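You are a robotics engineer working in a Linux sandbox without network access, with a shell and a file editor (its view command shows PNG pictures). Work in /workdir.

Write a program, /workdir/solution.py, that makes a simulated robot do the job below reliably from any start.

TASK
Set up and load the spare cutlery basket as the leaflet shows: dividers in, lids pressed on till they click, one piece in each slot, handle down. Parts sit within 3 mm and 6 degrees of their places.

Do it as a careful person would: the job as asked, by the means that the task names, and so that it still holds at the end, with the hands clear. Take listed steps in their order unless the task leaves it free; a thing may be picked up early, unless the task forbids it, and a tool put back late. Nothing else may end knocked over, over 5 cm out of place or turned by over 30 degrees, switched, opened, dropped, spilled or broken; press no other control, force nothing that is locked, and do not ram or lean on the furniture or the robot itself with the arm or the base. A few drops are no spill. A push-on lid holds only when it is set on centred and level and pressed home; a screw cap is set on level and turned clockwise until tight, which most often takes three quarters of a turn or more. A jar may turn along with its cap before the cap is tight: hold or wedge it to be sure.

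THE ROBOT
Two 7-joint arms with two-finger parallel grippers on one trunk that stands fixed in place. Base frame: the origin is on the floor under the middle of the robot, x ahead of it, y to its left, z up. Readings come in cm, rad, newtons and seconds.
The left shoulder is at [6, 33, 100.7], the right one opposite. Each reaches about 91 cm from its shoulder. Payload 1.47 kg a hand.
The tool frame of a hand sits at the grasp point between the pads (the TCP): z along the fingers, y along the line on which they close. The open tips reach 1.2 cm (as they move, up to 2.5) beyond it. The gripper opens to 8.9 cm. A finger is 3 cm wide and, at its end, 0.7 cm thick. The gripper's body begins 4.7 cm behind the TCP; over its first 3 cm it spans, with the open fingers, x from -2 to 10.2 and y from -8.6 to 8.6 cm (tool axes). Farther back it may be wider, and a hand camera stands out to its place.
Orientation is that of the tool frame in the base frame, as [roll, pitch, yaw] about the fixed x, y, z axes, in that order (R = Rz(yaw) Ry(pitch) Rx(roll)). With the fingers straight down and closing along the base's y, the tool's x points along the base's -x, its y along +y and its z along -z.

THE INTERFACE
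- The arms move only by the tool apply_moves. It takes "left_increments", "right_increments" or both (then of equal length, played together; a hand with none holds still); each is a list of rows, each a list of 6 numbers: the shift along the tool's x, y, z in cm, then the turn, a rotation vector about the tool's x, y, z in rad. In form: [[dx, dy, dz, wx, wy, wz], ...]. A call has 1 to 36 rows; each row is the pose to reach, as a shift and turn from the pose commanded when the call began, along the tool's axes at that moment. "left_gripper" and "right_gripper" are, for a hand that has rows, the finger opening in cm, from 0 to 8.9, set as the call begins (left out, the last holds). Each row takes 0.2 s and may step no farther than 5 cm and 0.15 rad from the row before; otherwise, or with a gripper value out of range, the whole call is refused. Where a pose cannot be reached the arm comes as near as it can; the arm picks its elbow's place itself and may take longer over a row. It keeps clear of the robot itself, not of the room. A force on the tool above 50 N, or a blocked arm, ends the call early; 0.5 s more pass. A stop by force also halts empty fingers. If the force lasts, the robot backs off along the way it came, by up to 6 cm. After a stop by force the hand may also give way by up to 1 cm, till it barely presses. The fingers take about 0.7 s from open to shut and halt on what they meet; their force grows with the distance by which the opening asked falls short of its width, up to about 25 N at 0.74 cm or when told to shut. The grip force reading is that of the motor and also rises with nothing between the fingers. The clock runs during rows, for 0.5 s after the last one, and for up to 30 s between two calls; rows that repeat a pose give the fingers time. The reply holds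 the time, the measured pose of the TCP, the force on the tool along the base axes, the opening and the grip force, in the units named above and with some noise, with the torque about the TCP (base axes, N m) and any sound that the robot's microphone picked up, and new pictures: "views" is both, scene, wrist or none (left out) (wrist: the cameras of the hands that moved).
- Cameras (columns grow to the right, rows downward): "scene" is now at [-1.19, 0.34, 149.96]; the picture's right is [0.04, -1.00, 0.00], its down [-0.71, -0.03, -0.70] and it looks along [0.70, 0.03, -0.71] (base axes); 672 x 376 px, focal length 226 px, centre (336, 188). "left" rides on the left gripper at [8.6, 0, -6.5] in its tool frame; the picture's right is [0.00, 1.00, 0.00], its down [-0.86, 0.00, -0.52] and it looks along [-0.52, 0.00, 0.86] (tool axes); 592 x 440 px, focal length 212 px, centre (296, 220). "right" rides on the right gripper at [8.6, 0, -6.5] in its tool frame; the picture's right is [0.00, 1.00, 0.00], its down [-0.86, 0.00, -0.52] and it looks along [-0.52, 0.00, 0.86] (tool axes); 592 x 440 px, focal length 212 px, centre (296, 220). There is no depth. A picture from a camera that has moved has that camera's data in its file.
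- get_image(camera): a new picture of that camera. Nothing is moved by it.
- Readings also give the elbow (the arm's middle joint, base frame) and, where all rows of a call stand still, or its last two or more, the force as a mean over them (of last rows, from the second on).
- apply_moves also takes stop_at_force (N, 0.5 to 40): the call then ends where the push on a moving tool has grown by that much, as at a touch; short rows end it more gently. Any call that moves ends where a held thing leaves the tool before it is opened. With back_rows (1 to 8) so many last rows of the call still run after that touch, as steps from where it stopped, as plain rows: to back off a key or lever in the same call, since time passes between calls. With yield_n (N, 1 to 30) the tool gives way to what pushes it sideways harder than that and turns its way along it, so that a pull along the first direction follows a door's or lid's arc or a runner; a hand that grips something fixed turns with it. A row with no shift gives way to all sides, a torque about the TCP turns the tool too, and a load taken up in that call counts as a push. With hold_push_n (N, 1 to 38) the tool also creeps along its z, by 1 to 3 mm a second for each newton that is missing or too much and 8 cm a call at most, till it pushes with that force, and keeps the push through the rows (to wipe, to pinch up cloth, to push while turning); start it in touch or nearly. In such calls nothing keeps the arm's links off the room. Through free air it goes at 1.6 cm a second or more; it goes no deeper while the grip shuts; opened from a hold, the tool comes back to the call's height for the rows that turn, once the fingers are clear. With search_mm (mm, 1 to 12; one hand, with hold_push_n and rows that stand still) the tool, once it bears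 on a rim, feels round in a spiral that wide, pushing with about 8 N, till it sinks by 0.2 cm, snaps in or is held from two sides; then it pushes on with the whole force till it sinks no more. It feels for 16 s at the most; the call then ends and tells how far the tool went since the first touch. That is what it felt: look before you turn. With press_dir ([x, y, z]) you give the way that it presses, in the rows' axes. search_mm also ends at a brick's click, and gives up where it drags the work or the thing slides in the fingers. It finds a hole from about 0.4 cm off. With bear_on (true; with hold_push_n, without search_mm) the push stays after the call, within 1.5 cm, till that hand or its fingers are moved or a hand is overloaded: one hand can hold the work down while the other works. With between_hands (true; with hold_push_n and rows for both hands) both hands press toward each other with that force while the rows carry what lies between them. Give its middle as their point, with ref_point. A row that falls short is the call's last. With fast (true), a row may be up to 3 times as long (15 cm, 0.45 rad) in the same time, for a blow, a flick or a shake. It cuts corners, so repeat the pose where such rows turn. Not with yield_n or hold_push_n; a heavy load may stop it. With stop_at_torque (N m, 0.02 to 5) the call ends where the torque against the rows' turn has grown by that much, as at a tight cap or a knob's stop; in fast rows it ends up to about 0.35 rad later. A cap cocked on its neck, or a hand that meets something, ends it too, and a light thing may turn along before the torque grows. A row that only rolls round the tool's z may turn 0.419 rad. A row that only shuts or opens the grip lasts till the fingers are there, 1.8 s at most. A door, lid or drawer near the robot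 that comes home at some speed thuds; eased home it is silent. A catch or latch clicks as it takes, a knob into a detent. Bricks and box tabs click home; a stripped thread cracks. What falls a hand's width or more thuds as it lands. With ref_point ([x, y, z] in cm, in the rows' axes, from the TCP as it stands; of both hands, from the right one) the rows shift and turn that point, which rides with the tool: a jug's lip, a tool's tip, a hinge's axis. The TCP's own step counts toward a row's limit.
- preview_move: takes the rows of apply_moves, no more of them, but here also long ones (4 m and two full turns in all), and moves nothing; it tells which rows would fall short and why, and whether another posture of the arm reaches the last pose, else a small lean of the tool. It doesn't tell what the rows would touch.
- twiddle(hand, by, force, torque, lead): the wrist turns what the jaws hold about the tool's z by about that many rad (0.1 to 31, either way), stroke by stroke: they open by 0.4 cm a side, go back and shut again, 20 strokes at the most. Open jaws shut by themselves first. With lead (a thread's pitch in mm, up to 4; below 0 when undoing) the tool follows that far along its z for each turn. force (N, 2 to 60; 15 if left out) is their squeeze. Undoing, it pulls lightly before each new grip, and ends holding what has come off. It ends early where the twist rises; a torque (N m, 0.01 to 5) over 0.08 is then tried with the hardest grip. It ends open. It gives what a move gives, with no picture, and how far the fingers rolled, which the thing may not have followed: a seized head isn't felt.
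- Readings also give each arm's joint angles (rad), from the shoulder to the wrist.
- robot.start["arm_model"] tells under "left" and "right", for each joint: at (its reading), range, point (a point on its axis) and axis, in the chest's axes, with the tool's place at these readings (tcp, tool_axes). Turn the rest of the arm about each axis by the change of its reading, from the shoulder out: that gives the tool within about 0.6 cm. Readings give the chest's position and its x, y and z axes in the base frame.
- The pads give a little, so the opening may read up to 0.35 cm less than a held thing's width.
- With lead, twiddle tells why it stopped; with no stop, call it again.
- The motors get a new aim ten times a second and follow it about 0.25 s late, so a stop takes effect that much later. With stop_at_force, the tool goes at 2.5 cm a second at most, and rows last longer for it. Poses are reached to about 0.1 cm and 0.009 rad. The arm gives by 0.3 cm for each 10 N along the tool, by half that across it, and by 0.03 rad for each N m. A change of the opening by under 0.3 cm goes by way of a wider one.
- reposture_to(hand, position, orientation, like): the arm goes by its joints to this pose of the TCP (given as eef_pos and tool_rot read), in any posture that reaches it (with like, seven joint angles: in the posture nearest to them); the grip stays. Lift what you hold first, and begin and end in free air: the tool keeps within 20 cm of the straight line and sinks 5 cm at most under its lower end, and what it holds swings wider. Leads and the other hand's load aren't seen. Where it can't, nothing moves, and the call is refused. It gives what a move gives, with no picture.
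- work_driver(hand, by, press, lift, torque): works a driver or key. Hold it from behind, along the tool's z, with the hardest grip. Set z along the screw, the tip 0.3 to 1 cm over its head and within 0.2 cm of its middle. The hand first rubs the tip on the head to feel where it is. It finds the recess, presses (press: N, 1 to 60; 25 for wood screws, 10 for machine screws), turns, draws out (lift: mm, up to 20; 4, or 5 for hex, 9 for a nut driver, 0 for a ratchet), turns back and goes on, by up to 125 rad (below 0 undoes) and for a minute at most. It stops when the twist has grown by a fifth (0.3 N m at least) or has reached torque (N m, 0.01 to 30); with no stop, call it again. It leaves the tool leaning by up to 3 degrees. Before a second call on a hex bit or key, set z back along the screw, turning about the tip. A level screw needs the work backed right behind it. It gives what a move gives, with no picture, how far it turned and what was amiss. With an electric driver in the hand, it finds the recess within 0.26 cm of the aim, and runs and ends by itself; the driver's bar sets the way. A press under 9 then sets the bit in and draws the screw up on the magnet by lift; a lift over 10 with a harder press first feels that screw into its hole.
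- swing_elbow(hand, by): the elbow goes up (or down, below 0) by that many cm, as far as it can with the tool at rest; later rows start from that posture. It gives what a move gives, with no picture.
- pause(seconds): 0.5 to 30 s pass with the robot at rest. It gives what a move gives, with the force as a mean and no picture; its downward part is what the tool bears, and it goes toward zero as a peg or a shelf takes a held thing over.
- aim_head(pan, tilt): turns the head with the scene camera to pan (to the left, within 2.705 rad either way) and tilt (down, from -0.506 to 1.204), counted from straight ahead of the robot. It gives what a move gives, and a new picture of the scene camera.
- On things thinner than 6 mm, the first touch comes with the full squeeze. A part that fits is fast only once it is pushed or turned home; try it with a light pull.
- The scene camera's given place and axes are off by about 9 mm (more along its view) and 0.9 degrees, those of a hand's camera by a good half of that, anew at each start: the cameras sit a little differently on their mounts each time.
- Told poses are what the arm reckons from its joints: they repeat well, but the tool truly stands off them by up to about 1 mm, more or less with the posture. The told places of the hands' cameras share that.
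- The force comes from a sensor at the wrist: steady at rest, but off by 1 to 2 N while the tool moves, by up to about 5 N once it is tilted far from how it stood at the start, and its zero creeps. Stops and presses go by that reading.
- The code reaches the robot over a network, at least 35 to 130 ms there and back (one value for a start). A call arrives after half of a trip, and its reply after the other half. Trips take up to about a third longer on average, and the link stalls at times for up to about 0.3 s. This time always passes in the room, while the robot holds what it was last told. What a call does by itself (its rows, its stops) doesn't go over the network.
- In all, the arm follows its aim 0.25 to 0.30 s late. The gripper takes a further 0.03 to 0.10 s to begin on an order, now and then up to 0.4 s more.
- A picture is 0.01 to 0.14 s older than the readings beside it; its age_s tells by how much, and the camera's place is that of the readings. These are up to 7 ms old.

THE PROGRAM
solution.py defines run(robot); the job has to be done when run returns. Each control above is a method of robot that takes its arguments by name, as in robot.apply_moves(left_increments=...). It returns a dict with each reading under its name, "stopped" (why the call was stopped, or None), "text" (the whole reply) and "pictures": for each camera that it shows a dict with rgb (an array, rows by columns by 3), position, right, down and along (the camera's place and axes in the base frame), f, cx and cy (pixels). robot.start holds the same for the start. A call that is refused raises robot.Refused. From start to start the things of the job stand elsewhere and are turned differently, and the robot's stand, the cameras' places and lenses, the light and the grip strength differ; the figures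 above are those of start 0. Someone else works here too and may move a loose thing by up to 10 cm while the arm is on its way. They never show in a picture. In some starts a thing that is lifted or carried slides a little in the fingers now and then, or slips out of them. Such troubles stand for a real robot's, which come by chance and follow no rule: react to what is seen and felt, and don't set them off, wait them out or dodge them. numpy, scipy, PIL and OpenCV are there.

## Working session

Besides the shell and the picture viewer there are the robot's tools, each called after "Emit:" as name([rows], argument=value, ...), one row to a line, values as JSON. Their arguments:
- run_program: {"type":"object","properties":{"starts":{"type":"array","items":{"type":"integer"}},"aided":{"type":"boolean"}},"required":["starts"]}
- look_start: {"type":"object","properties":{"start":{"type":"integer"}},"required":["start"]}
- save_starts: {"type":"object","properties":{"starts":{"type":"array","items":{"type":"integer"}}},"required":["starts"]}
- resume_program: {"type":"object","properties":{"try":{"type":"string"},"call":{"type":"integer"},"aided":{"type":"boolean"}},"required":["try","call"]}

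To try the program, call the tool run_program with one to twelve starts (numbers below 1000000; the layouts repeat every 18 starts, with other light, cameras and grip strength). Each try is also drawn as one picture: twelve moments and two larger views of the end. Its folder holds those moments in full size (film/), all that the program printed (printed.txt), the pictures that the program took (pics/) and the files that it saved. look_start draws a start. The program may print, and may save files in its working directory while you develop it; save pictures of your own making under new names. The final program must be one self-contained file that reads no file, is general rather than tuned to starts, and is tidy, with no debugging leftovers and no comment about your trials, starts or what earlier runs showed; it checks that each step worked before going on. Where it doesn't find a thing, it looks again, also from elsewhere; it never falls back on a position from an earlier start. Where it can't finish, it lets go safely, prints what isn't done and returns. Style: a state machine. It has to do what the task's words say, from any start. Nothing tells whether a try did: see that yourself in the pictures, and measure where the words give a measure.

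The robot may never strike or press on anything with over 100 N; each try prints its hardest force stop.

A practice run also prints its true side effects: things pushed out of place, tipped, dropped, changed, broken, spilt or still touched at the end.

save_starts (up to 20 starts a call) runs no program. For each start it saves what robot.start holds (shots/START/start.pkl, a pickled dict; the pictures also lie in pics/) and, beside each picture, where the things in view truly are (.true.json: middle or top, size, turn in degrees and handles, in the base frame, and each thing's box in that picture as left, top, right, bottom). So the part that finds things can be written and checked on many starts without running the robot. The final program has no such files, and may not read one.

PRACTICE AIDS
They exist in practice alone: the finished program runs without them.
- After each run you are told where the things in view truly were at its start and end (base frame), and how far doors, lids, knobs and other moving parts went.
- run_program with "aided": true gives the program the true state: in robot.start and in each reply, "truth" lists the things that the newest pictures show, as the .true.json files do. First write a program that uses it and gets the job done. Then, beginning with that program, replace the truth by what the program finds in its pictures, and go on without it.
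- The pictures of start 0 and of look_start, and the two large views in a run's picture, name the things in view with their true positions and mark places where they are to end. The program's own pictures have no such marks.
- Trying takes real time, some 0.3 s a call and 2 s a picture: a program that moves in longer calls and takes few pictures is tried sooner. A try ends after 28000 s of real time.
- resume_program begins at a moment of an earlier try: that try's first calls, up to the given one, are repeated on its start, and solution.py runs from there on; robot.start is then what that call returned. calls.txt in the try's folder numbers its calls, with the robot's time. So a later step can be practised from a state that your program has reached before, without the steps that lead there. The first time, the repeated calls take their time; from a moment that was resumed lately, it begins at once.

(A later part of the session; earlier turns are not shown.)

```bash
cd /workdir && cat dev/build.py dev/hooks.py dev/ed.py dev/x_spoons.py; ls runs | tail -30
```

```text
import sys,glob
text=''.join(open(f).read() for f in sorted(glob.glob('/workdir/src/*.py')))
if len(sys.argv)>1:
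    text+=open('/workdir/dev/hooks.py').read()+'\nSTOP = '+(sys.argv[2] if len(sys.argv)>2 else 'None')+'\nDROP = '+(sys.argv[3] if len(sys.argv)>3 else 'None')+'\n'
if len(sys.argv)>4: text+=open(sys.argv[4]).read()
open('/workdir/solution.py','w').write(text)
compile(text,'solution.py','exec'); print(text.count('\n'),'lines')


# ================================================================ development hooks
import copyreg, glob, pickle, time, traceback, os
_LOG = open('log.txt', 'w', buffering=1)
import builtins
def print(*a, **k):
    builtins.print(*a, file=_LOG, **k)
    if a and not str(a[0]).startswith((' ', '==', 'real')): builtins.print(DEV['calls'], DEV['state'], *[str(x)[:110] for x in a], **k)
np.set_printoptions(suppress=True, linewidth=220, precision=2)
DEV = dict(calls=0, state='', shots=0, truth=[], job=None)
_KINDS = {'basket': BASKET, 'divider': DIVIDER, 'lid': LID, **{p.name: p for p in PIECES}}
def _show(p): return np.round(np.r_[p[:3, 3], Rotation.from_matrix(p[:3, :3]).as_euler('xyz', degrees=True)], 2)
def _pack(o):
    if isinstance(o, (Basket, Divider, Lid, Piece)): return ('K', o.name)
    if isinstance(o, Part): return ('P', o.kind.name, o.pose)
    if isinstance(o, Step): return ('S', o.label)
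    if isinstance(o, Box): return ('B', o.pose, o.half)
    if isinstance(o, Arm): return ('A', o.side)
    if isinstance(o, Grip): return ('G', tuple(o))
    if isinstance(o, View): return ('V', None)
    if isinstance(o, Plan): return ('N', [_pack(x) for x in o])
    if isinstance(o, Trouble): return ('T', type(o).__name__, str(o))
    if isinstance(o, (list, tuple)): return ('L', [_pack(x) for x in o])
    return ('V', o)
def _unpack(o, job):
    t = o[0]
    if t == 'K': return _KINDS[o[1]]
    if t == 'P':
        for p in job.bench.loose:
            if p.kind.name == o[1] and np.array_equal(p.pose, o[2]): return p
        return Part(_KINDS[o[1]], o[2])
    if t == 'S': return next(s for s in STEPS if s.label == o[1])
    if t == 'G': return Grip(*o[1])
    if t == 'B': return Box(o[1], o[2])
    if t == 'A': return job.arms[o[1] == 'right']
    if t == 'N': return Plan(*[_unpack(x, job) for x in o[1]])
    if t == 'T': return globals()[o[1]](o[2])
    if t == 'L': return [_unpack(x, job) for x in o[1]]
    return o[1]
def _save(job, state):
    link = job.arms[0].link
    d = dict(state=state, calls=DEV['calls'], time=link.readings['time'], model=link.readings['arm_model'],
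             pose=link.readings['left_eef_pos'], readings={k: v for k, v in link.readings.items() if k not in ('pictures', 'truth')},
             job={k: _pack(v) for k, v in vars(job).items() if k not in ('arms', 'bench')},
             bench={k: _pack(v) for k, v in vars(job.bench).items()},
             arms=[{k: _pack(v) for k, v in vars(a).items() if k not in ('link', 'linkage')} for a in job.arms])
    pickle.dump(d, open(f"state_{DEV['calls']:04d}_{state}.pkl", 'wb'))
_call = Link.call
def _logged_call(self, control, **a):
    DEV['calls'] += 1
    r = _call(self, control, **a)
    if 'truth' in r and control == 'get_image': DEV['truth'] = r['truth']
    if control != 'get_image':
        h = a.get('hand') or ('left' if 'left_increments' in a else 'right')
        extra = [l for l in r['text'].split('\n') if not l.startswith(('left_', 'right_', 'chest', 'head', 'time', 'right joints', 'left joints', 'stops so far'))]
        print(f"  {DEV['calls']} t{r['time']:.0f}", h[0], control[:3], len(a.get(h + '_increments', [])) or '', r[h + '_eef_pos'], 'F', r[h + '_wrist_force'],
              'w', r[h + '_gripper_width'], 'q', np.round(r[h + '_joint angles'], 1).tolist(), *[e[:260] for e in extra])
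    return r
Link.call = _logged_call
_look = Arm.look
def _logged_look(self):
    picture = self.link.call("get_image", camera=self.side)["pictures"][self.side]
    job = DEV['job']
    name = f"v{DEV['calls']:04d}_{DEV['state']}_{self.side[0]}.pkl"
    other = job.other(self)
    pickle.dump(dict(picture={k: (np.asarray(v, np.uint8) if k == 'rgb' else v) for k, v in picture.items()}, tool=self.pose, opening=self.opening, correction=self.correction, truth=DEV['truth'],
                     basket=job.bench.basket, load=_pack(self.load), other=(other.pose, other.opening, _pack(other.load)), fitted=_pack(job.bench.fitted),
                     known=[tuple(b) for b in job.bench.obstacles()], home=job.bench.home, label=job.todo[0].label if job.todo else ''), open(name, 'wb'))
    print('  look', name)
    if job.todo and DEV['state'] not in ('search', 'calibrate', 'find_basket'):
        kind = job.todo[0].kind.name
        for t in DEV['truth']:
            if kind in t['name'] and np.linalg.norm(np.array(t['centre'])[:2] - self.pose[:2, 3]) < (13 if DEV['state'] != 'survey' else 30):
                print('     T', t['name'], t['centre'], t['yaw'], t['tilt'], t['foot_top_z'])
        for arm in job.arms:
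            if arm.load:
                k = arm.load.kind; mid = placed(arm.pose @ arm.load.pose, (k.length / 2, 0, 0) if k in PIECES else (0, 0, 3.65 if k is DIVIDER else 1.1))
                near = [t for t in DEV['truth'] if k.name in t['name'] and np.linalg.norm(t['centre'] - mid) < 3]
                for t in near: print('     HELD', k.name, 'truth - model', np.array(t['centre']) - mid, 'truth', t['yaw'], t['tilt'], 'model', _show(arm.pose @ arm.load.pose)[3:])
    return View(picture, self.pose, self.opening, self.correction)
Arm.look = _logged_look
_refine = refine
def refine(views, pose, kind, spread, screens=(), reach=8.0, pivot=np.eye(4)):
    fit = _refine(views, pose, kind, spread, screens, reach, pivot)
    if DEV['state'] != 'search':
        d = step_between(pose @ pivot, fit.pose @ pivot)
        mid = placed(fit.pose, ((kind.length / 2 if kind in PIECES else 0), 0, 0))
        print('     fit', getattr(kind, 'name', type(kind).__name__), 'share %.2f' % fit.share, 'moved', d[:3], np.degrees(d[3:]), 'at', mid, _show(fit.pose)[3:])
    return fit
_match = match_piece
def match_piece(views, pose, piece, pivot, *a, **k):
    out = _match(views, pose, piece, pivot, *a, **k); d = step_between(pose @ pivot, out @ pivot)
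    print('     match moved', d[:3], np.degrees(d[3:])); return out
_twist = twist_of
def twist_of(*a):
    t = _twist(*a); print('     twist %.1f' % t); return t
_calibrate = calibrate
def calibrate(views, basket):
    c, fit = _calibrate(views, basket)
    print('     calibration', _show(c), 'basket', _show(fit.pose), 'share %.2f' % fit.share, len(views))
    return c, fit
_mesh = match_mesh
def match_mesh(views, pose, pivot, spread):
    fit = _mesh(views, pose, pivot, spread); d = step_between(pivot, fit.pose @ inverse(pose) @ pivot); mid = placed(fit.pose, (0, 0, 3.65))
    near = [t for t in DEV['truth'] if 'divider' in t['name'] and np.linalg.norm(t['centre'] - mid) < 3]
    print('     mesh share %.2f' % fit.share, 'moved', d[:3], np.degrees(d[3:]), 'mid', mid, _show(fit.pose)[3:], *[('truth - fit', t['centre'] - mid, t['tilt']) for t in near]); return fit
_back = shows_back
def shows_back(*a):
    r = _back(*a); print('     shows back', r); return r
_drag = plan_drag
def plan_drag(*a):
    r = _drag(*a); print('     drag', r[0].side, _show(r[1]), r[2][:3, 3]); return r
_spots = stray_spots
def stray_spots(*a):
    s = _spots(*a); print('     spots', *s); return s
def _drop(job, name, out):
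    """A made-up slip, to practise the recovery."""
    rng = np.random.default_rng(DEV['seed']); label, where = DROP(rng)
    arm = job.arm
    if DEV.get('dropped') or job.step.label != label or name != where or not arm.load: return
    DEV['dropped'] = True
    mode = rng.random()
    if mode < 0.45: off = (rng.uniform(-1, 1), rng.choice((-1, 1)) * rng.uniform(0.5, 1.5), rng.uniform(-2, 1)); rot = (rng.uniform(-4, 4), 0, rng.uniform(-3, 3))
    else: off = (rng.uniform(-2, 5), rng.uniform(-9, 9), rng.uniform(3, 7)); rot = (rng.uniform(-15, 15), rng.uniform(-10, 10), rng.uniform(-30, 30))
    p = arm.pose; goal = pose_of(p[:3, 3] + off, Rotation.from_euler('xyz', rot, degrees=True).as_matrix() @ p[:3, :3])
    print('     DROP', np.array(off), np.array(rot))
    if off[2] > 2: arm.move((raised(p, off[2]), 3))
    arm.move((goal, 3)); arm.open(arm.opening + 2.5)
    raise Trouble('made-up slip')
def _wrap(name):
    method = getattr(Job, name)
    def wrapped(self):
        DEV['state'] = name; _save(self, name)
        print(f"== {name} {self.todo[0].label if self.todo else ''} (call {DEV['calls']}, cpu {time.process_time():.0f}, real {time.time() - DEV['t0']:.0f})")
        if STOP and STOP(self, name): return State.DONE
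        out = method(self)
        if name in ('search', 'survey'):
            for p in self.bench.loose:
                if name == 'search' or p.kind is self.step.kind: print('     loose', p.kind.name, _show(p.pose), middle_of(p))
        if DROP and name in ('pick', 'hand_over'): _drop(self, name, out)
        if name == 'choose' and out is State.PICK:
            print('     plan', self.plan.arm.side, _show(self.plan.part.pose), 'cost %.2f' % self.plan.cost, self.plan[3:6])
        return out
    setattr(Job, name, wrapped)
for _s in State:
    if _s is not State.DONE: _wrap(_s.name.lower())
def run(robot):
    DEV['t0'] = time.time(); DEV['seed'] = int(np.asarray(robot.start['pictures']['scene']['rgb'], np.int64).sum()) if 'arm_model' in robot.start else 0
    state = State.FIND_BASKET
    if 'arm_model' not in robot.start:
        for f in sorted(glob.glob('/workdir/runs/*/state_*.pkl'), reverse=True):
            d = pickle.load(open(f, 'rb'))
            if abs(d['time'] - robot.start['time']) < 0.25 and np.allclose(d['pose'], robot.start['left_eef_pos'], atol=0.06) and d['state'] != 'recover': break
        else: raise SystemExit('no state')
        print('resuming', f)
        robot.start['arm_model'] = d['model']; DEV['calls'] = d['calls']
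        job = Job(robot)
        for k, v in d['bench'].items(): setattr(job.bench, k, _unpack(v, job))
        for k, v in d['job'].items(): setattr(job, k, _unpack(v, job))
        for a, s in zip(job.arms, d['arms']):
            for k, v in s.items(): setattr(a, k, _unpack(v, job))
        state = State[d['state'].upper()]; DEV['dropped'] = True
        for a in job.arms: a.linkage.wall_y = placed(job.bench.home, WALL.pose[:3, 3] + WALL.half)[1]
    else:
        job = Job(robot)
    DEV['job'] = job
    job.run(state)
    print('real', time.time() - DEV['t0'], 'cpu', time.process_time())
def sub(path, old, new, count=1):
    s=open(path).read()
    assert s.count(old)>=1, (path, old)
    assert count!=1 or s.count(old)==1, (path, old, s.count(old))
    open(path,'w').write(s.replace(old,new))
def between(path, start, end, new):
    s=open(path).read()
    i=s.index(start); j=s.index(end,i) if end else len(s)
    open(path,'w').write(s[:i]+new+s[j:])
A,B,C,D,E,F,H=['/workdir/'+x for x in ('src/a_head.py','src/b_model.py','src/c_vision.py','src/d_arm.py','src/e_bench.py','src/f_job.py','dev/hooks.py')]

STEPS = [s for s in STEPS if s.label in ('divider 1', 'lid 2', 'lid 4', 'soup spoon 1', 'soup spoon 2', 'coffee spoon 1', 'coffee spoon 2')]
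_choose2, _pick2, _DONE = Job.choose, Job.pick, set()
def _choose(self):
    if self.todo and self.step.label.endswith('spoon 1') and self.step.label not in _DONE:
        _DONE.add(self.step.label)
        part = next(p for p in self.bench.loose if p.kind is self.step.kind); part.pose = part.pose @ turn('x', 180)
        print('     PRETEND face down')
    return _choose2(self)
def _pick(self):
    out = _pick2(self); arm = self.arm
    if self.step.label.endswith('spoon 2') and self.step.label not in _DONE and arm.load:
        _DONE.add(self.step.label); rng = np.random.default_rng(DEV['seed'] + len(_DONE))
        arm.roll_load(rng.choice((-1, 1)) * rng.uniform(50, 80)); spot = plan_spot(self.bench, arm, arm); tool = arm.holding_at(spot)
        self.go(arm, raised(tool, 9)); low = placed(tool, skin(hand_boxes(4.0)))[:, 2].min()
        arm.move((raised(tool, MAT_Z + rng.uniform(0.5, 3) - low), 2)); print('     DROP', _show(arm.pose)); arm.open(4.0)
        raise Trouble('made-up slip')
    return out
Job.choose, Job.pick = _choose, _pick
018_start48
018_start49
018_start50
018_start51
018_start52
018_start53
018_start54
018_start55
018_start56
018_start57
018_start58
018_start59
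019_start60
019_start61
019_start62
019_start63
019_start64
019_start65
019_start66
019_start67
019_start68
019_start69
019_start70
019_start71
020_start108
020_start109
020_start110
020_start114
020_start116
020_start125
```

```bash
cd /workdir && cat dev/tl.py dev/sum.py; for s in 108 109 110 114 116 125; do echo "--- $s"; cat runs/020_start$s/printed.txt | cut -c1-170 | head -30; done
```

```text
"""Short timeline of a run: tl.py 018_start48 [from to]"""
import sys,re
L=open(f'/workdir/runs/{sys.argv[1]}/log.txt').read().split('\n'); a,b=(int(sys.argv[2]),int(sys.argv[3])) if len(sys.argv)>3 else (0,9999); c=0; st=''; seen=set()
for l in L:
    m=re.match(r'  (\d+) t',l) or re.search(r'\(call (\d+)',l)
    if m: c=int(m.group(1))
    if l.startswith('=='): st=l.split()[1]
    if not a<=c<=b: continue
    if l.startswith('=='):
        if st not in ('recover','find_basket','choose','inspect','search'): print(l.split(', cpu')[0]); seen=set()
    elif st in ('find_basket','inspect','calibrate','recover') and l.startswith(' '): pass
    elif re.match(r'  \d+ t',l):
        if re.search('stopped|thud|left the|leant|short',l) or len(sys.argv)>4: print(re.sub(r' q \[[^]]*\]','',l)[:130].replace('the force on the tool changed by as much as was asked','touch'))
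    elif l.startswith('     T'):
        k=l.replace('basket divider','')
        if k not in seen and not ('78.8] ' in l or '78.4] -90.0 0 ' in l): print(k); seen.add(k)
    elif 'Assembly' in l or l.startswith('  look') or (l.startswith('     loose') and ('divider' not in l or st=='search')): pass
    elif l: print(re.sub(r' +',' ',l)[:150] if 'fit' not in l else re.sub(r'moved.*at','at',re.sub(r' +',' ',l)))
"""Troubles and retries of some runs."""
import sys,re,glob
for d in sorted(glob.glob(f'/workdir/runs/{sys.argv[1]}*')):
    L=open(max(glob.glob(d+'/printed.txt')+glob.glob(d+'/**/log.txt',recursive=True),key=lambda f:len(open(f).read()))).read().split('\n'); print('#',d[14:]); state=''; looks=0; out=[]; t=0
    usual={'insert_divider':3,'set_lid':1,'insert_piece':3,'press_lid':2}
    for l in L+['== end']:
        m=re.match(r'  (\d+) t(\d+)',l)
        if m: t=m.group(2); c=m.group(1)
        if l.startswith('=='):
            n=state.split(' ')[0]
            if looks>usual.get(n,99): print('   retries',looks-usual[n],state)
            state=l[3:]; looks=0
        elif l.startswith('  look'): looks+=1
        elif l and not l.startswith((' ','real')): print(f'   [{state.split(" (")[0]}; call {c} t{t}]',l[:200])
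        elif 'thud' in l or 'left the tool' in l: print('   ',state.split(' (')[0],re.sub(r' q \[[^]]*\]','',l)[:220])
--- 108
77 press_lid lid 2: the left arm was stopped: stopped in row 3 (left hand): the held thing left the tool; the commanded pos
193 pick soup spoon 2: there is no way to lay the soup spoon down
196 hand_over soup spoon 2: there is no way to hand the part over
196 lay_down soup spoon 2: there is no way to lay the soup spoon down
196 hand_over soup spoon 2: there is no way to hand the part over
196 lay_down soup spoon 2: there is no way to lay the soup spoon down
196 hand_over soup spoon 2: there is no way to hand the part over
196 lay_down soup spoon 2: there is no way to lay the soup spoon down
196 hand_over soup spoon 2: there is no way to hand the part over
196 finish Not done: soup spoon 2, coffee spoon 1, coffee spoon 2
196 finish The left hand stays where it is: there is no way to lay the soup spoon down
--- 109
106 hand_over soup spoon 1: reposture_to was refused: it found no way there; nothing moved
171 hand_over soup spoon 1: the part does not stay as it is offered
236 pick soup spoon 2: there is no way to lay the soup spoon down
239 recover soup spoon 2: the right arm found no free way
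240 lay_down soup spoon 2: there is no way to lay the soup spoon down
241 recover soup spoon 2: the right arm found no free way
242 lay_down soup spoon 2: there is no way to lay the soup spoon down
243 recover soup spoon 2: the right arm found no free way
244 lay_down soup spoon 2: there is no way to lay the soup spoon down
245 recover soup spoon 2: the right arm found no free way
245 finish Not done: soup spoon 2, coffee spoon 1, coffee spoon 2
246 finish The right hand stays where it is: there is no way to lay the soup spoon down
--- 110
183 pick soup spoon 2: reposture_to was refused: it found no way there; nothing moved
190 hand_over soup spoon 2: the soup spoon does not sit in the fingers as it should
201 lay_down soup spoon 2: reposture_to was refused: it found no way there; nothing moved
276 hand_over coffee spoon 1: the part does not stay as it is offered
366 pick coffee spoon 2: there is no way to lay the coffee spoon down
369 hand_over coffee spoon 2: there is no way to hand the part over
369 lay_down coffee spoon 2: there is no way to lay the coffee spoon down
369 hand_over coffee spoon 2: there is no way to hand the part over
369 lay_down coffee spoon 2: there is no way to lay the coffee spoon down
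369 hand_over coffee spoon 2: there is no way to hand the part over
369 lay_down coffee spoon 2: there is no way to lay the coffee spoon down
369 hand_over coffee spoon 2: there is no way to hand the part over
369 finish Not done: coffee spoon 2
369 finish The right hand stays where it is: there is no way to lay the coffee spoon down
--- 114
182 pick soup spoon 2: there is no way to lay the soup spoon down
193 hand_over soup spoon 2: reposture_to was refused: it found no way there; nothing moved
194 lay_down soup spoon 2: there is no way to lay the soup spoon down
200 hand_over soup spoon 2: reposture_to was refused: it found no way there; nothing moved
201 lay_down soup spoon 2: there is no way to lay the soup spoon down
207 hand_over soup spoon 2: reposture_to was refused: it found no way there; nothing moved
208 lay_down soup spoon 2: there is no way to lay the soup spoon down
214 hand_over soup spoon 2: reposture_to was refused: it found no way there; nothing moved
214 finish Not done: soup spoon 2, coffee spoon 1, coffee spoon 2
215 finish The right hand stays where it is: there is no way to lay the soup spoon down
--- 116
81 pick lid 4: the fingers did not get hold of the lid
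170 hand_over soup spoon 1: reposture_to was refused: it found no way there; nothing moved
220 pick soup spoon 2: made-up slip
263 hand_over soup spoon 2: the part does not stay as it is offered
279 pick soup spoon 2: the soup spoon is not where it was
304 choose soup spoon 2: no loose soup spoon is to be seen
318 choose soup spoon 2: no loose soup spoon is to be seen
332 choose soup spoon 2: no loose soup spoon is to be seen
344 choose soup spoon 2: no loose soup spoon is to be seen
359 choose soup spoon 2: no loose soup spoon is to be seen
359 finish Not done: soup spoon 2, coffee spoon 1, coffee spoon 2
--- 125
198 pick soup spoon 2: there is no way to lay the soup spoon down
201 hand_over soup spoon 2: there is no way to hand the part over
201 lay_down soup spoon 2: there is no way to lay the soup spoon down
201 hand_over soup spoon 2: there is no way to hand the part over
201 lay_down soup spoon 2: there is no way to lay the soup spoon down
201 hand_over soup spoon 2: there is no way to hand the part over
201 lay_down soup spoon 2: there is no way to lay the soup spoon down
201 hand_over soup spoon 2: there is no way to hand the part over
201 finish Not done: soup spoon 2, coffee spoon 1, coffee spoon 2
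201 finish The left hand stays where it is: there is no way to lay the soup spoon down
```

```bash
cd /workdir && cat dev/fake.py tmp/fk.py dev/lib.py
```

```text
"""Kinematic stand-in: no physics, no vision.  python3 dev/fake.py X0 Y0 seed [v]"""
from lib import *
import lib, traceback
G=lib.__dict__
class FakeRobot:
    class Refused(Exception): pass
    def __init__(s,verbose):
        s.start=load('/workdir/shots/6/start.pkl'); s.r={k:v for k,v in s.start.items() if k!='pictures'}; s.L=linkages(); s.v=verbose; s.t=0; s.n=0; s.width=0; s.worst=0
    def setp(s,h,p,q):
        s.r[h+'_eef_pos']=p[:3,3].tolist(); s.r[h+'_tool_rot']=Rotation.from_matrix(p[:3,:3]).as_euler('xyz').tolist(); s.r[h+'_joint angles']=list(q)
    def reply(s,stopped=None,text=''): s.n+=1; return dict(s.r,text=text,stopped=stopped)
    def apply_moves(s,**a):
        for h in ('left','right'):
            if h+'_increments' in a:
                p0=tool_of(s.r,h); q=np.array([s.r[h+'_joint angles']]); rows=a[h+'_increments']; text=''
                p=p0@nudge(np.array(rows[-1])); q,st=s.L[h].solve(np.array([p]),q,ease=(0.3,)*6)
                if np.isinf(st[0]): text='out of reach'
                else: s.worst=max(s.worst,st[0])
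                s.setp(h,p,q[0]); s.t+=.2*len(rows)+.7
                if h+'_gripper' in a:
                    g=a[h+'_gripper']; s.r[h+'_gripper_width']=g if g>0 else s.width
                if s.v: print('   ',h[0],'move',show(p),np.round(q[0],1),np.round(st,1))
        return s.reply(text=text+' heard: snap')
    def reposture_to(s,hand,position,orientation,like):
        s.t+=1+np.abs(np.array(like)-s.r[hand+'_joint angles']).max()*1.6
        p=pose_of(position,Rotation.from_euler('xyz',orientation).as_matrix()); s.setp(hand,p,like)
        if s.v: print('   ',hand[0],'swing',show(p),np.round(like,1))
        return s.reply()
def scene(X0,Y0,seed):
    rng=np.random.default_rng(seed); parts=[Part(DIVIDER,shift(X0,Y0+d,MAT_Z)) for d in (5.2,0,-5.2)]
    for k,ys in zip(PIECES,((41.5,37.1,32.7),(27.9,22.8,17.7),(-18.3,-22.7,-27.1),(-31.6,-36,-40.4))): parts+=[Part(k,shift(X0+5.5,Y0+y,76.2)) for y in ys]
    for y in (39,18,-16,-37):
        for _ in range(500):
            if abs(y)>30 and rng.random()<.3: p=shift(X0+rng.uniform(0,10),Y0+np.sign(y)*rng.uniform(49,54),MAT_Z-.8)@turn('z',rng.uniform(0,180))
            else: p=shift(X0+rng.uniform(-4.5,0),Y0+y+rng.uniform(-4,5),MAT_Z)@turn('z',rng.uniform(0,180))
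            if clearance(skin(boxes_at(p,LID.boxes)),[b for o in parts for b in o.boxes()+boxes_at(o.pose,o.kind.holder)])>1.0: break
        parts.append(Part(LID,p))
    return shift(X0+16.2,Y0-1.95,MAT_Z),parts
class FakeView:
    camera=turn('x',180)
    def tint_at(s,n,p): return np.full(len(p),50.)
def simulate(X0,Y0,seed,verbose=False):
    R=FakeRobot(verbose); job=Job(R); B,parts=scene(X0,Y0,seed)
    Arm.look=lambda s: FakeView()
    G['guess_baskets']=lambda v,c: [B]
    G['calibrate']=lambda v,b: (np.eye(4),Fit(b,1))
    G['refine']=lambda views,pose,*a,**k: Fit(pose,1)
    G['match_mesh']=lambda v,p,*a: Fit(p,1)
    G['match_piece']=lambda v,pose,*a,**k: pose
    backs=set()
    def sb(v,p,k):
        new=k.bulge>0 and k.name not in backs; backs.add(k.name); return new
    G['shows_back']=sb; G['stands_out']=lambda *a: True; G['twist_of']=lambda *a: 0.0; G['lying_pose']=lambda v,p,k: levelled(p,p[2,3])
    def fp(view,kind,centre,size,*a,**k):
        src=job.bench.loose if job.bench.front is not None else parts
        return [p.pose for p in src if p.kind is kind and (np.abs(middle_of(p)[:2]-centre)<size).all()]
    G['find_parts']=fp
    close=Arm.__dict__.get('_close') or Arm.close; Arm._close=close
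    def cl(s,l,w): R.width=w.width; close(s,l,w); R.width=0
    Arm.close=cl
    state=State.FIND_BASKET; log=[]; t=time.process_time()
    while state is not State.DONE:
        try:
            if verbose: print(state.name,job.todo[0].label if job.todo else '')
            was=state; state=getattr(job,state.name.lower())()
            if was is State.CHOOSE and state is State.PICK: log.append(job.plan.arm.side[0]+str(job.plan.grip)+('R' if job.plan.relay else '')+'(%.1f)'%job.plan.cost)
            if len(log)>40: raise Trouble('loop')
        except Trouble as e:
            log.append(f'!! {job.todo[0].label if job.todo else ""} {state.name}: {e}')
            if verbose: traceback.print_exc()
            break
    print((X0,Y0,seed),'t %.0f calls %d cpu %.0f worst %.1f'%(R.t,R.n,time.process_time()-t,R.worst),*log,flush=True); return job
if __name__=='__main__':
    if len(sys.argv)>3: simulate(float(sys.argv[1]),float(sys.argv[2]),int(sys.argv[3]),len(sys.argv)>4)
    else:
        from multiprocessing import Pool
        seed=int(sys.argv[1]) if len(sys.argv)>1 else 0
        def one(a): simulate(*a)
        with Pool(2) as P: P.map(one,[(x,y,seed*100+i) for i,(x,y) in enumerate(((63,-5.5),(63,4.5),(58,-.5),(53,-.5),(53,-5.5),(48,4.5),(48,-10.5),(48,-15.5),(48,-.5),(48,-5.5),(43,-5.5),(43,-.5)))],1)
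import sys; sys.path.insert(0,'dev')
import fake, lib
from lib import *
G=lib.__dict__
G['STEPS']=[s for s in STEPS if s.label in ('lid 2', 'lid 4', 'soup spoon 1', 'coffee spoon 1')]
pp=G['plan_passing']
def spy(bench,giver,held,taker,step,most=np.inf):
    r=pp(bench,giver,held,taker,step,most)
    if most==np.inf and held.tool[2,2]>0: print('   flipped offer',giver.side,round(r.cost,2),show(inverse(bench.front)@r.offer) if r.offer is not None else None)
    return r
G['plan_passing']=spy
for X0,Y0 in eval(sys.argv[1]): fake.simulate(X0,Y0,1)
import sys,glob,pickle,os,json,time
sys.path.insert(0,'/workdir/dev')
for f in sorted(glob.glob('/workdir/src/*.py')): exec(compile(open(f).read(),f,'exec'))
from PIL import Image, ImageDraw
np.set_printoptions(suppress=True,linewidth=200,precision=3)
def stack(ims,out,c=1):
    w=max(i.width for i in ims);h=max(i.height for i in ims)
    W=Image.new('RGB',(w*c,h*((len(ims)+c-1)//c)))
    for k,i in enumerate(ims): W.paste(i,((k%c)*w,(k//c)*h))
    W.save(out)
def load(f): return pickle.load(open(glob.glob(f)[0],'rb'))
def tool_of(r,h): return pose_of(r[h+'_eef_pos'],Rotation.from_euler('xyz',r[h+'_tool_rot']).as_matrix())
def old_view(f,corr=np.eye(4)):
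    d=load(f); h=d['cam']; return View(d,pose_of(*d[h+'_pose']),d[h+'_w'],corr)
def new_view(f,corr=None):
    d=load(f); v=View(d['picture'],d['tool'],d['opening'],d['correction'] if corr is None else corr); v.d=d; return v
def show(p): return np.round(np.r_[p[:3,3],Rotation.from_matrix(p[:3,:3]).as_euler('xyz',degrees=True)],2)
def draw(view,items,scale=1,crop=None,label='',screens=()):
    im=Image.fromarray(view.rgb.astype(np.uint8)).resize((592*scale,440*scale),Image.BICUBIC); dr=ImageDraw.Draw(im)
    for pose,shape in items:
        e=shape.edges(placed(inverse(pose),view.camera[:3,3])); uv=(view.project(placed(pose,e.points))+.5)*scale
        for u,v in uv: dr.rectangle([u-.5,v-.5,u+.5,v+.5],fill=(255,0,255))
        P,px,n,_=match_edges(view,view.camera,pose,shape,screens,1.3)
        for u,v in (px+.5)*scale: dr.rectangle([u-.5,v-.5,u+.5,v+.5],fill=(0,255,0))
    if crop: im=im.crop(tuple(int(c*scale) for c in crop))
    ImageDraw.Draw(im).text((3,3),label,fill=(255,255,0)); return im
def linkages(i=6):
    s=load(f'/workdir/shots/{i}/start.pkl'); ch=pose_of(s['chest position'],np.transpose(s['chest axes']))
    return {h:Linkage(s['arm_model'][h],ch) for h in ('left','right')}
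```

```bash
cd /workdir && python3 dev/tl.py 020_start109 225 246 v | cut -c1-200; grep -n "^  23[3-9] \|^  24[0-6] " runs/020_start109/log.txt | cut -c1-330; python3 dev/tl.py 020_start116 215 310 | cut -c1-170
```

```text
  225 t410 l app 1 [71.97, 0.71, 92.67] F [0.5, -0.6, 0.5] w 4.6
  226 t412 l app 6 [68.53, 0.72, 99.59] F [0.6, -0.7, 0.1] w 4.6
     T soup spoon [72.8, 0.7, 84.7] -90.0 0 [75.2, 94.2]
 plan right [58.26 22.48 76.2 -0. 0. -0.48] cost 4.98 (0, np.int64(0), np.False_)
== pick soup spoon 2 (call 227
  228 t417 l rep  [34.87, 44.27, 105.31] F [0.2, -0.4, 0.2] w 4.6
  229 t420 r rep  [43.56, -21.98, 99.24] F [0.0, -0.1, -0.7] w 2.79
  230 t422 r rep  [52.23, 0.14, 93.15] F [-0.2, -0.2, -0.8] w 2.79
  231 t424 r rep  [60.87, 22.36, 87.08] F [-0.9, -0.4, -1.6] w 2.79
     T soup spoon [68.0, 22.3, 76.1] -90.0 90 [75.5, 76.7]
     T soup spoon [68.0, 17.2, 76.1] -90.0 90 [75.5, 76.7]
 fit soup spoon share 0.85 at [59.53 22.39 76.3 ] [ 0.03 -0.79 -179.38]
 fit soup spoon share 0.84 at [59.71 17.2 75.84] [ 0.43 -0.65 179.9 ]
 fit soup spoon share 0.85 at [68.03 22.48 76.18] [-0.03 0.75 0.62]
 match moved [0. 0. 0.2] [0. 0. 0.]
 fit soup spoon share 0.80 at [68.09 22.47 76.5 ] [-0. -0. 0.61]
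  233 t427 r app 3 [61.26, 22.43, 81.45] F [-0.8, -0.5, -1.6] w 2.79
  234 t429 r app 9 [61.21, 22.41, 78.43] F [-0.6, -0.2, -1.3] w 2.79
  235 t430 r app 1 [61.21, 22.41, 78.44] F [-0.7, -0.4, -1.2] w 1.41
  236 t432 r app 5 [61.32, 22.47, 84.36] F [-0.6, 0.0, -1.8] w 1.41
soup spoon 2: there is no way to lay the soup spoon down
soup spoon 2: the right arm found no free way
== lay_down soup spoon 2 (call 240
soup spoon 2: there is no way to lay the soup spoon down
soup spoon 2: the right arm found no free way
== lay_down soup spoon 2 (call 242
soup spoon 2: there is no way to lay the soup spoon down
soup spoon 2: the right arm found no free way
== lay_down soup spoon 2 (call 244
soup spoon 2: there is no way to lay the soup spoon down
soup spoon 2: the right arm found no free way
== finish soup spoon 2 (call 245
Not done: soup spoon 2, coffee spoon 1, coffee spoon 2
  246 t450 r app 1 [61.2, 22.31, 95.9] F [-0.3, -0.5, -1.8] w 1.41
The right hand stays where it is: there is no way to lay the soup spoon down
real 627.4113190174103 cpu 74.957816328
428:  233 t427 r app 3 [61.26, 22.43, 81.45] F [-0.8, -0.5, -1.6] w 2.79 q [1.0, 1.2, -0.3, 0.8, -0.2, 0.8, 1.0]
429:  234 t429 r app 9 [61.21, 22.41, 78.43] F [-0.6, -0.2, -1.3] w 2.79 q [1.0, 1.2, -0.3, 0.9, -0.2, 0.8, 1.0]
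430:  235 t430 r app 1 [61.21, 22.41, 78.44] F [-0.7, -0.4, -1.2] w 1.41 q [1.0, 1.2, -0.3, 0.9, -0.2, 0.8, 1.0]
431:  236 t432 r app 5 [61.32, 22.47, 84.36] F [-0.6, 0.0, -1.8] w 1.41 q [1.0, 1.1, -0.3, 0.8, -0.2, 0.9, 1.0]
434:  237 t434 r app 1 [61.32, 22.47, 84.4] F [-0.6, -0.5, -1.7] w 1.41 q [1.0, 1.1, -0.3, 0.8, -0.2, 0.9, 1.0]
435:  238 t435 r app 5 [61.29, 22.39, 90.68] F [-0.2, -0.6, -2.0] w 1.41 q [1.0, 1.1, -0.3, 0.7, -0.1, 1.0, 0.9]
436:  239 t437 r app 6 [61.23, 22.27, 95.85] F [-0.4, -0.5, -1.8] w 1.41 q [0.9, 1.2, -0.3, 0.4, -0.1, 1.3, 0.9] right hand out of reach, approached as far as the arm can: row 3 (row 3: the arm is stretched; short by 1.8 cm and 0.0 rad)
439:  240 t439 r app 1 [61.2, 22.31, 95.9] F [-0.5, -0.3, -1.8] w 1.41 q [0.9, 1.2, -0.3, 0.4, -0.1, 1.3, 0.9]
443:  241 t441 r app 1 [61.2, 22.31, 95.9] F [-0.4, -0.1, -2.0] w 1.41 q [0.9, 1.2, -0.3, 0.4, -0.1, 1.3, 0.9]
446:  242 t442 r app 1 [61.2, 22.31, 95.9] F [-0.3, -0.1, -1.7] w 1.41 q [0.9, 1.2, -0.3, 0.4, -0.1, 1.3, 0.9]
450:  243 t445 r app 1 [61.2, 22.31, 95.9] F [-0.4, -0.3, -1.8] w 1.41 q [0.9, 1.2, -0.3, 0.4, -0.1, 1.3, 0.9]
453:  244 t447 r app 1 [61.2, 22.31, 95.9] F [-0.4, -0.4, -1.7] w 1.41 q [0.9, 1.2, -0.3, 0.4, -0.1, 1.3, 0.9]
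457:  245 t449 r app 1 [61.2, 22.31, 95.9] F [-0.6, -0.3, -1.9] w 1.41 q [0.9, 1.2, -0.3, 0.4, -0.1, 1.3, 0.9]
462:  246 t450 r app 1 [61.2, 22.31, 95.9] F [-0.3, -0.5, -1.8] w 1.41 q [0.9, 1.2, -0.3, 0.4, -0.1, 1.3, 0.9]
 DROP [ 46.58 -3.22 81.76 -125.42 -11.52 -103.42]
soup spoon 2: made-up slip
 plan right [53.57 2.23 76.19 -0. -0. 0.35] cost 3.34 (0, np.int64(0), np.False_)
== pick soup spoon 2 (call 236
     T soup spoon [63.0, 2.2, 76.1] -90.0 90 [75.5, 76.7]
 fit soup spoon share 0.77 at [54.5 2.25 76.29] [ 0.08 -0.54 -179.59]
 fit soup spoon share 0.77 at [63. 2.31 76.21] [-0.08 0.57 0.41]
 match moved [0. 0. 0.] [-0. -0. -0.]
 fit soup spoon share 0.79 at [62.99 2.31 76.3 ] [-0. 0. 0.42]
== hand_over soup spoon 2 (call 244
     T soup spoon [47.9, -27.0, 82.2] 18.0 86 [80.8, 83.5]
 HELD soup spoon truth - model [ 0.06 -0.06 0.2 ] truth 18.0 86 model [ -0.18 -0.82 108.19]
     T soup spoon [47.5, -10.1, 79.6] 174.0 62 [74.5, 84.6]
 HELD soup spoon truth - model [ 0.06 -0.06 0.2 ] truth 18.0 86 model [ -0.18 -0.82 108.19]
 match moved [0. 0. 0.] [ 0. -3. 0.]
 fit soup spoon share 0.95 at [ 47.83 -26.94 82.37] [ -0.19 -3.85 108.34]
 fit Head share 0.94 at [ 50.86 -35.81 81.7 ] [ -0.18 -4.37 108.26]
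     T soup spoon [47.9, -27.2, 82.2] 18.0 86 [80.8, 83.5]
 HELD soup spoon truth - model [-0.01 -0.19 0.27] truth 18.0 86 model [ -0.08 -0.01 108.02]
 HELD soup spoon truth - model [-0.01 -0.19 0.27] truth 18.0 86 model [ -0.08 -0.01 108.02]
 match moved [-0.15 0. 0. ] [ 0. -4. 0.]
 fit soup spoon share 0.98 at [ 47.84 -27.15 82.47] [ -0.08 -4.07 107.98]
 fit Head share 0.98 at [ 50.82 -36.05 81.78] [ -0.08 -4.11 107.84]
     T soup spoon [47.9, -27.2, 82.1] 18.0 85 [80.6, 83.6]
 HELD soup spoon truth - model [-0.03 -0.24 0.2 ] truth 18.0 85 model [ -0.04 -0.27 107.75]
 HELD soup spoon truth - model [-0.03 -0.24 0.2 ] truth 18.0 85 model [ -0.04 -0.27 107.75]
 match moved [-0.15 0. 0. ] [ 0. -4. 0.]
 fit soup spoon share 1.00 at [ 47.9 -27.21 82.21] [ -0.03 -4.57 107.86]
 fit Head share 0.95 at [ 50.81 -36.03 81.43] [ -0.04 -5.19 107.81]
     T soup spoon [47.9, -27.1, 82.2] 18.0 86 [80.8, 83.5]
 HELD soup spoon truth - model [ 0.06 -0.19 0.34] truth 18.0 86 model [ 0.02 0.14 108.05]
 HELD soup spoon truth - model [ 0.06 -0.19 0.34] truth 18.0 86 model [ 0.02 0.14 108.05]
 match moved [-0.15 0. 0. ] [ 0. -5. -0.]
 fit soup spoon share 0.98 at [ 47.85 -27.03 82.5 ] [ 0.02 -4.64 108.02]
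 fit Head share 0.95 at [ 50.81 -35.92 81.73] [ 0.02 -4.3 107.93]
soup spoon 2: the part does not stay as it is offered
== lay_down soup spoon 2 (call 267
  273 t515 r app 20 [48.16, -3.44, 79.84] F [-0.2, -0.5, 1.6] w 1.4 stopped in row 4 (right hand): the force on the tool changed b
 plan left [47.96 -6.97 75.25 0. 0. 90. ] cost 3.35 (0, np.int64(0), np.False_)
== pick soup spoon 2 (call 275
     T soup spoon [47.3, -10.4, 79.6] 174.0 61 [74.5, 84.7]
     T soup spoon [48.2, 2.7, 76.7] -1.0 101 [74.2, 79.2]
 fit soup spoon share 0.80 at [48.27 2.77 77.37] [ 0.25 1.46 90.46]
soup spoon 2: the soup spoon is not where it was
soup spoon 2: no loose soup spoon is to be seen
```

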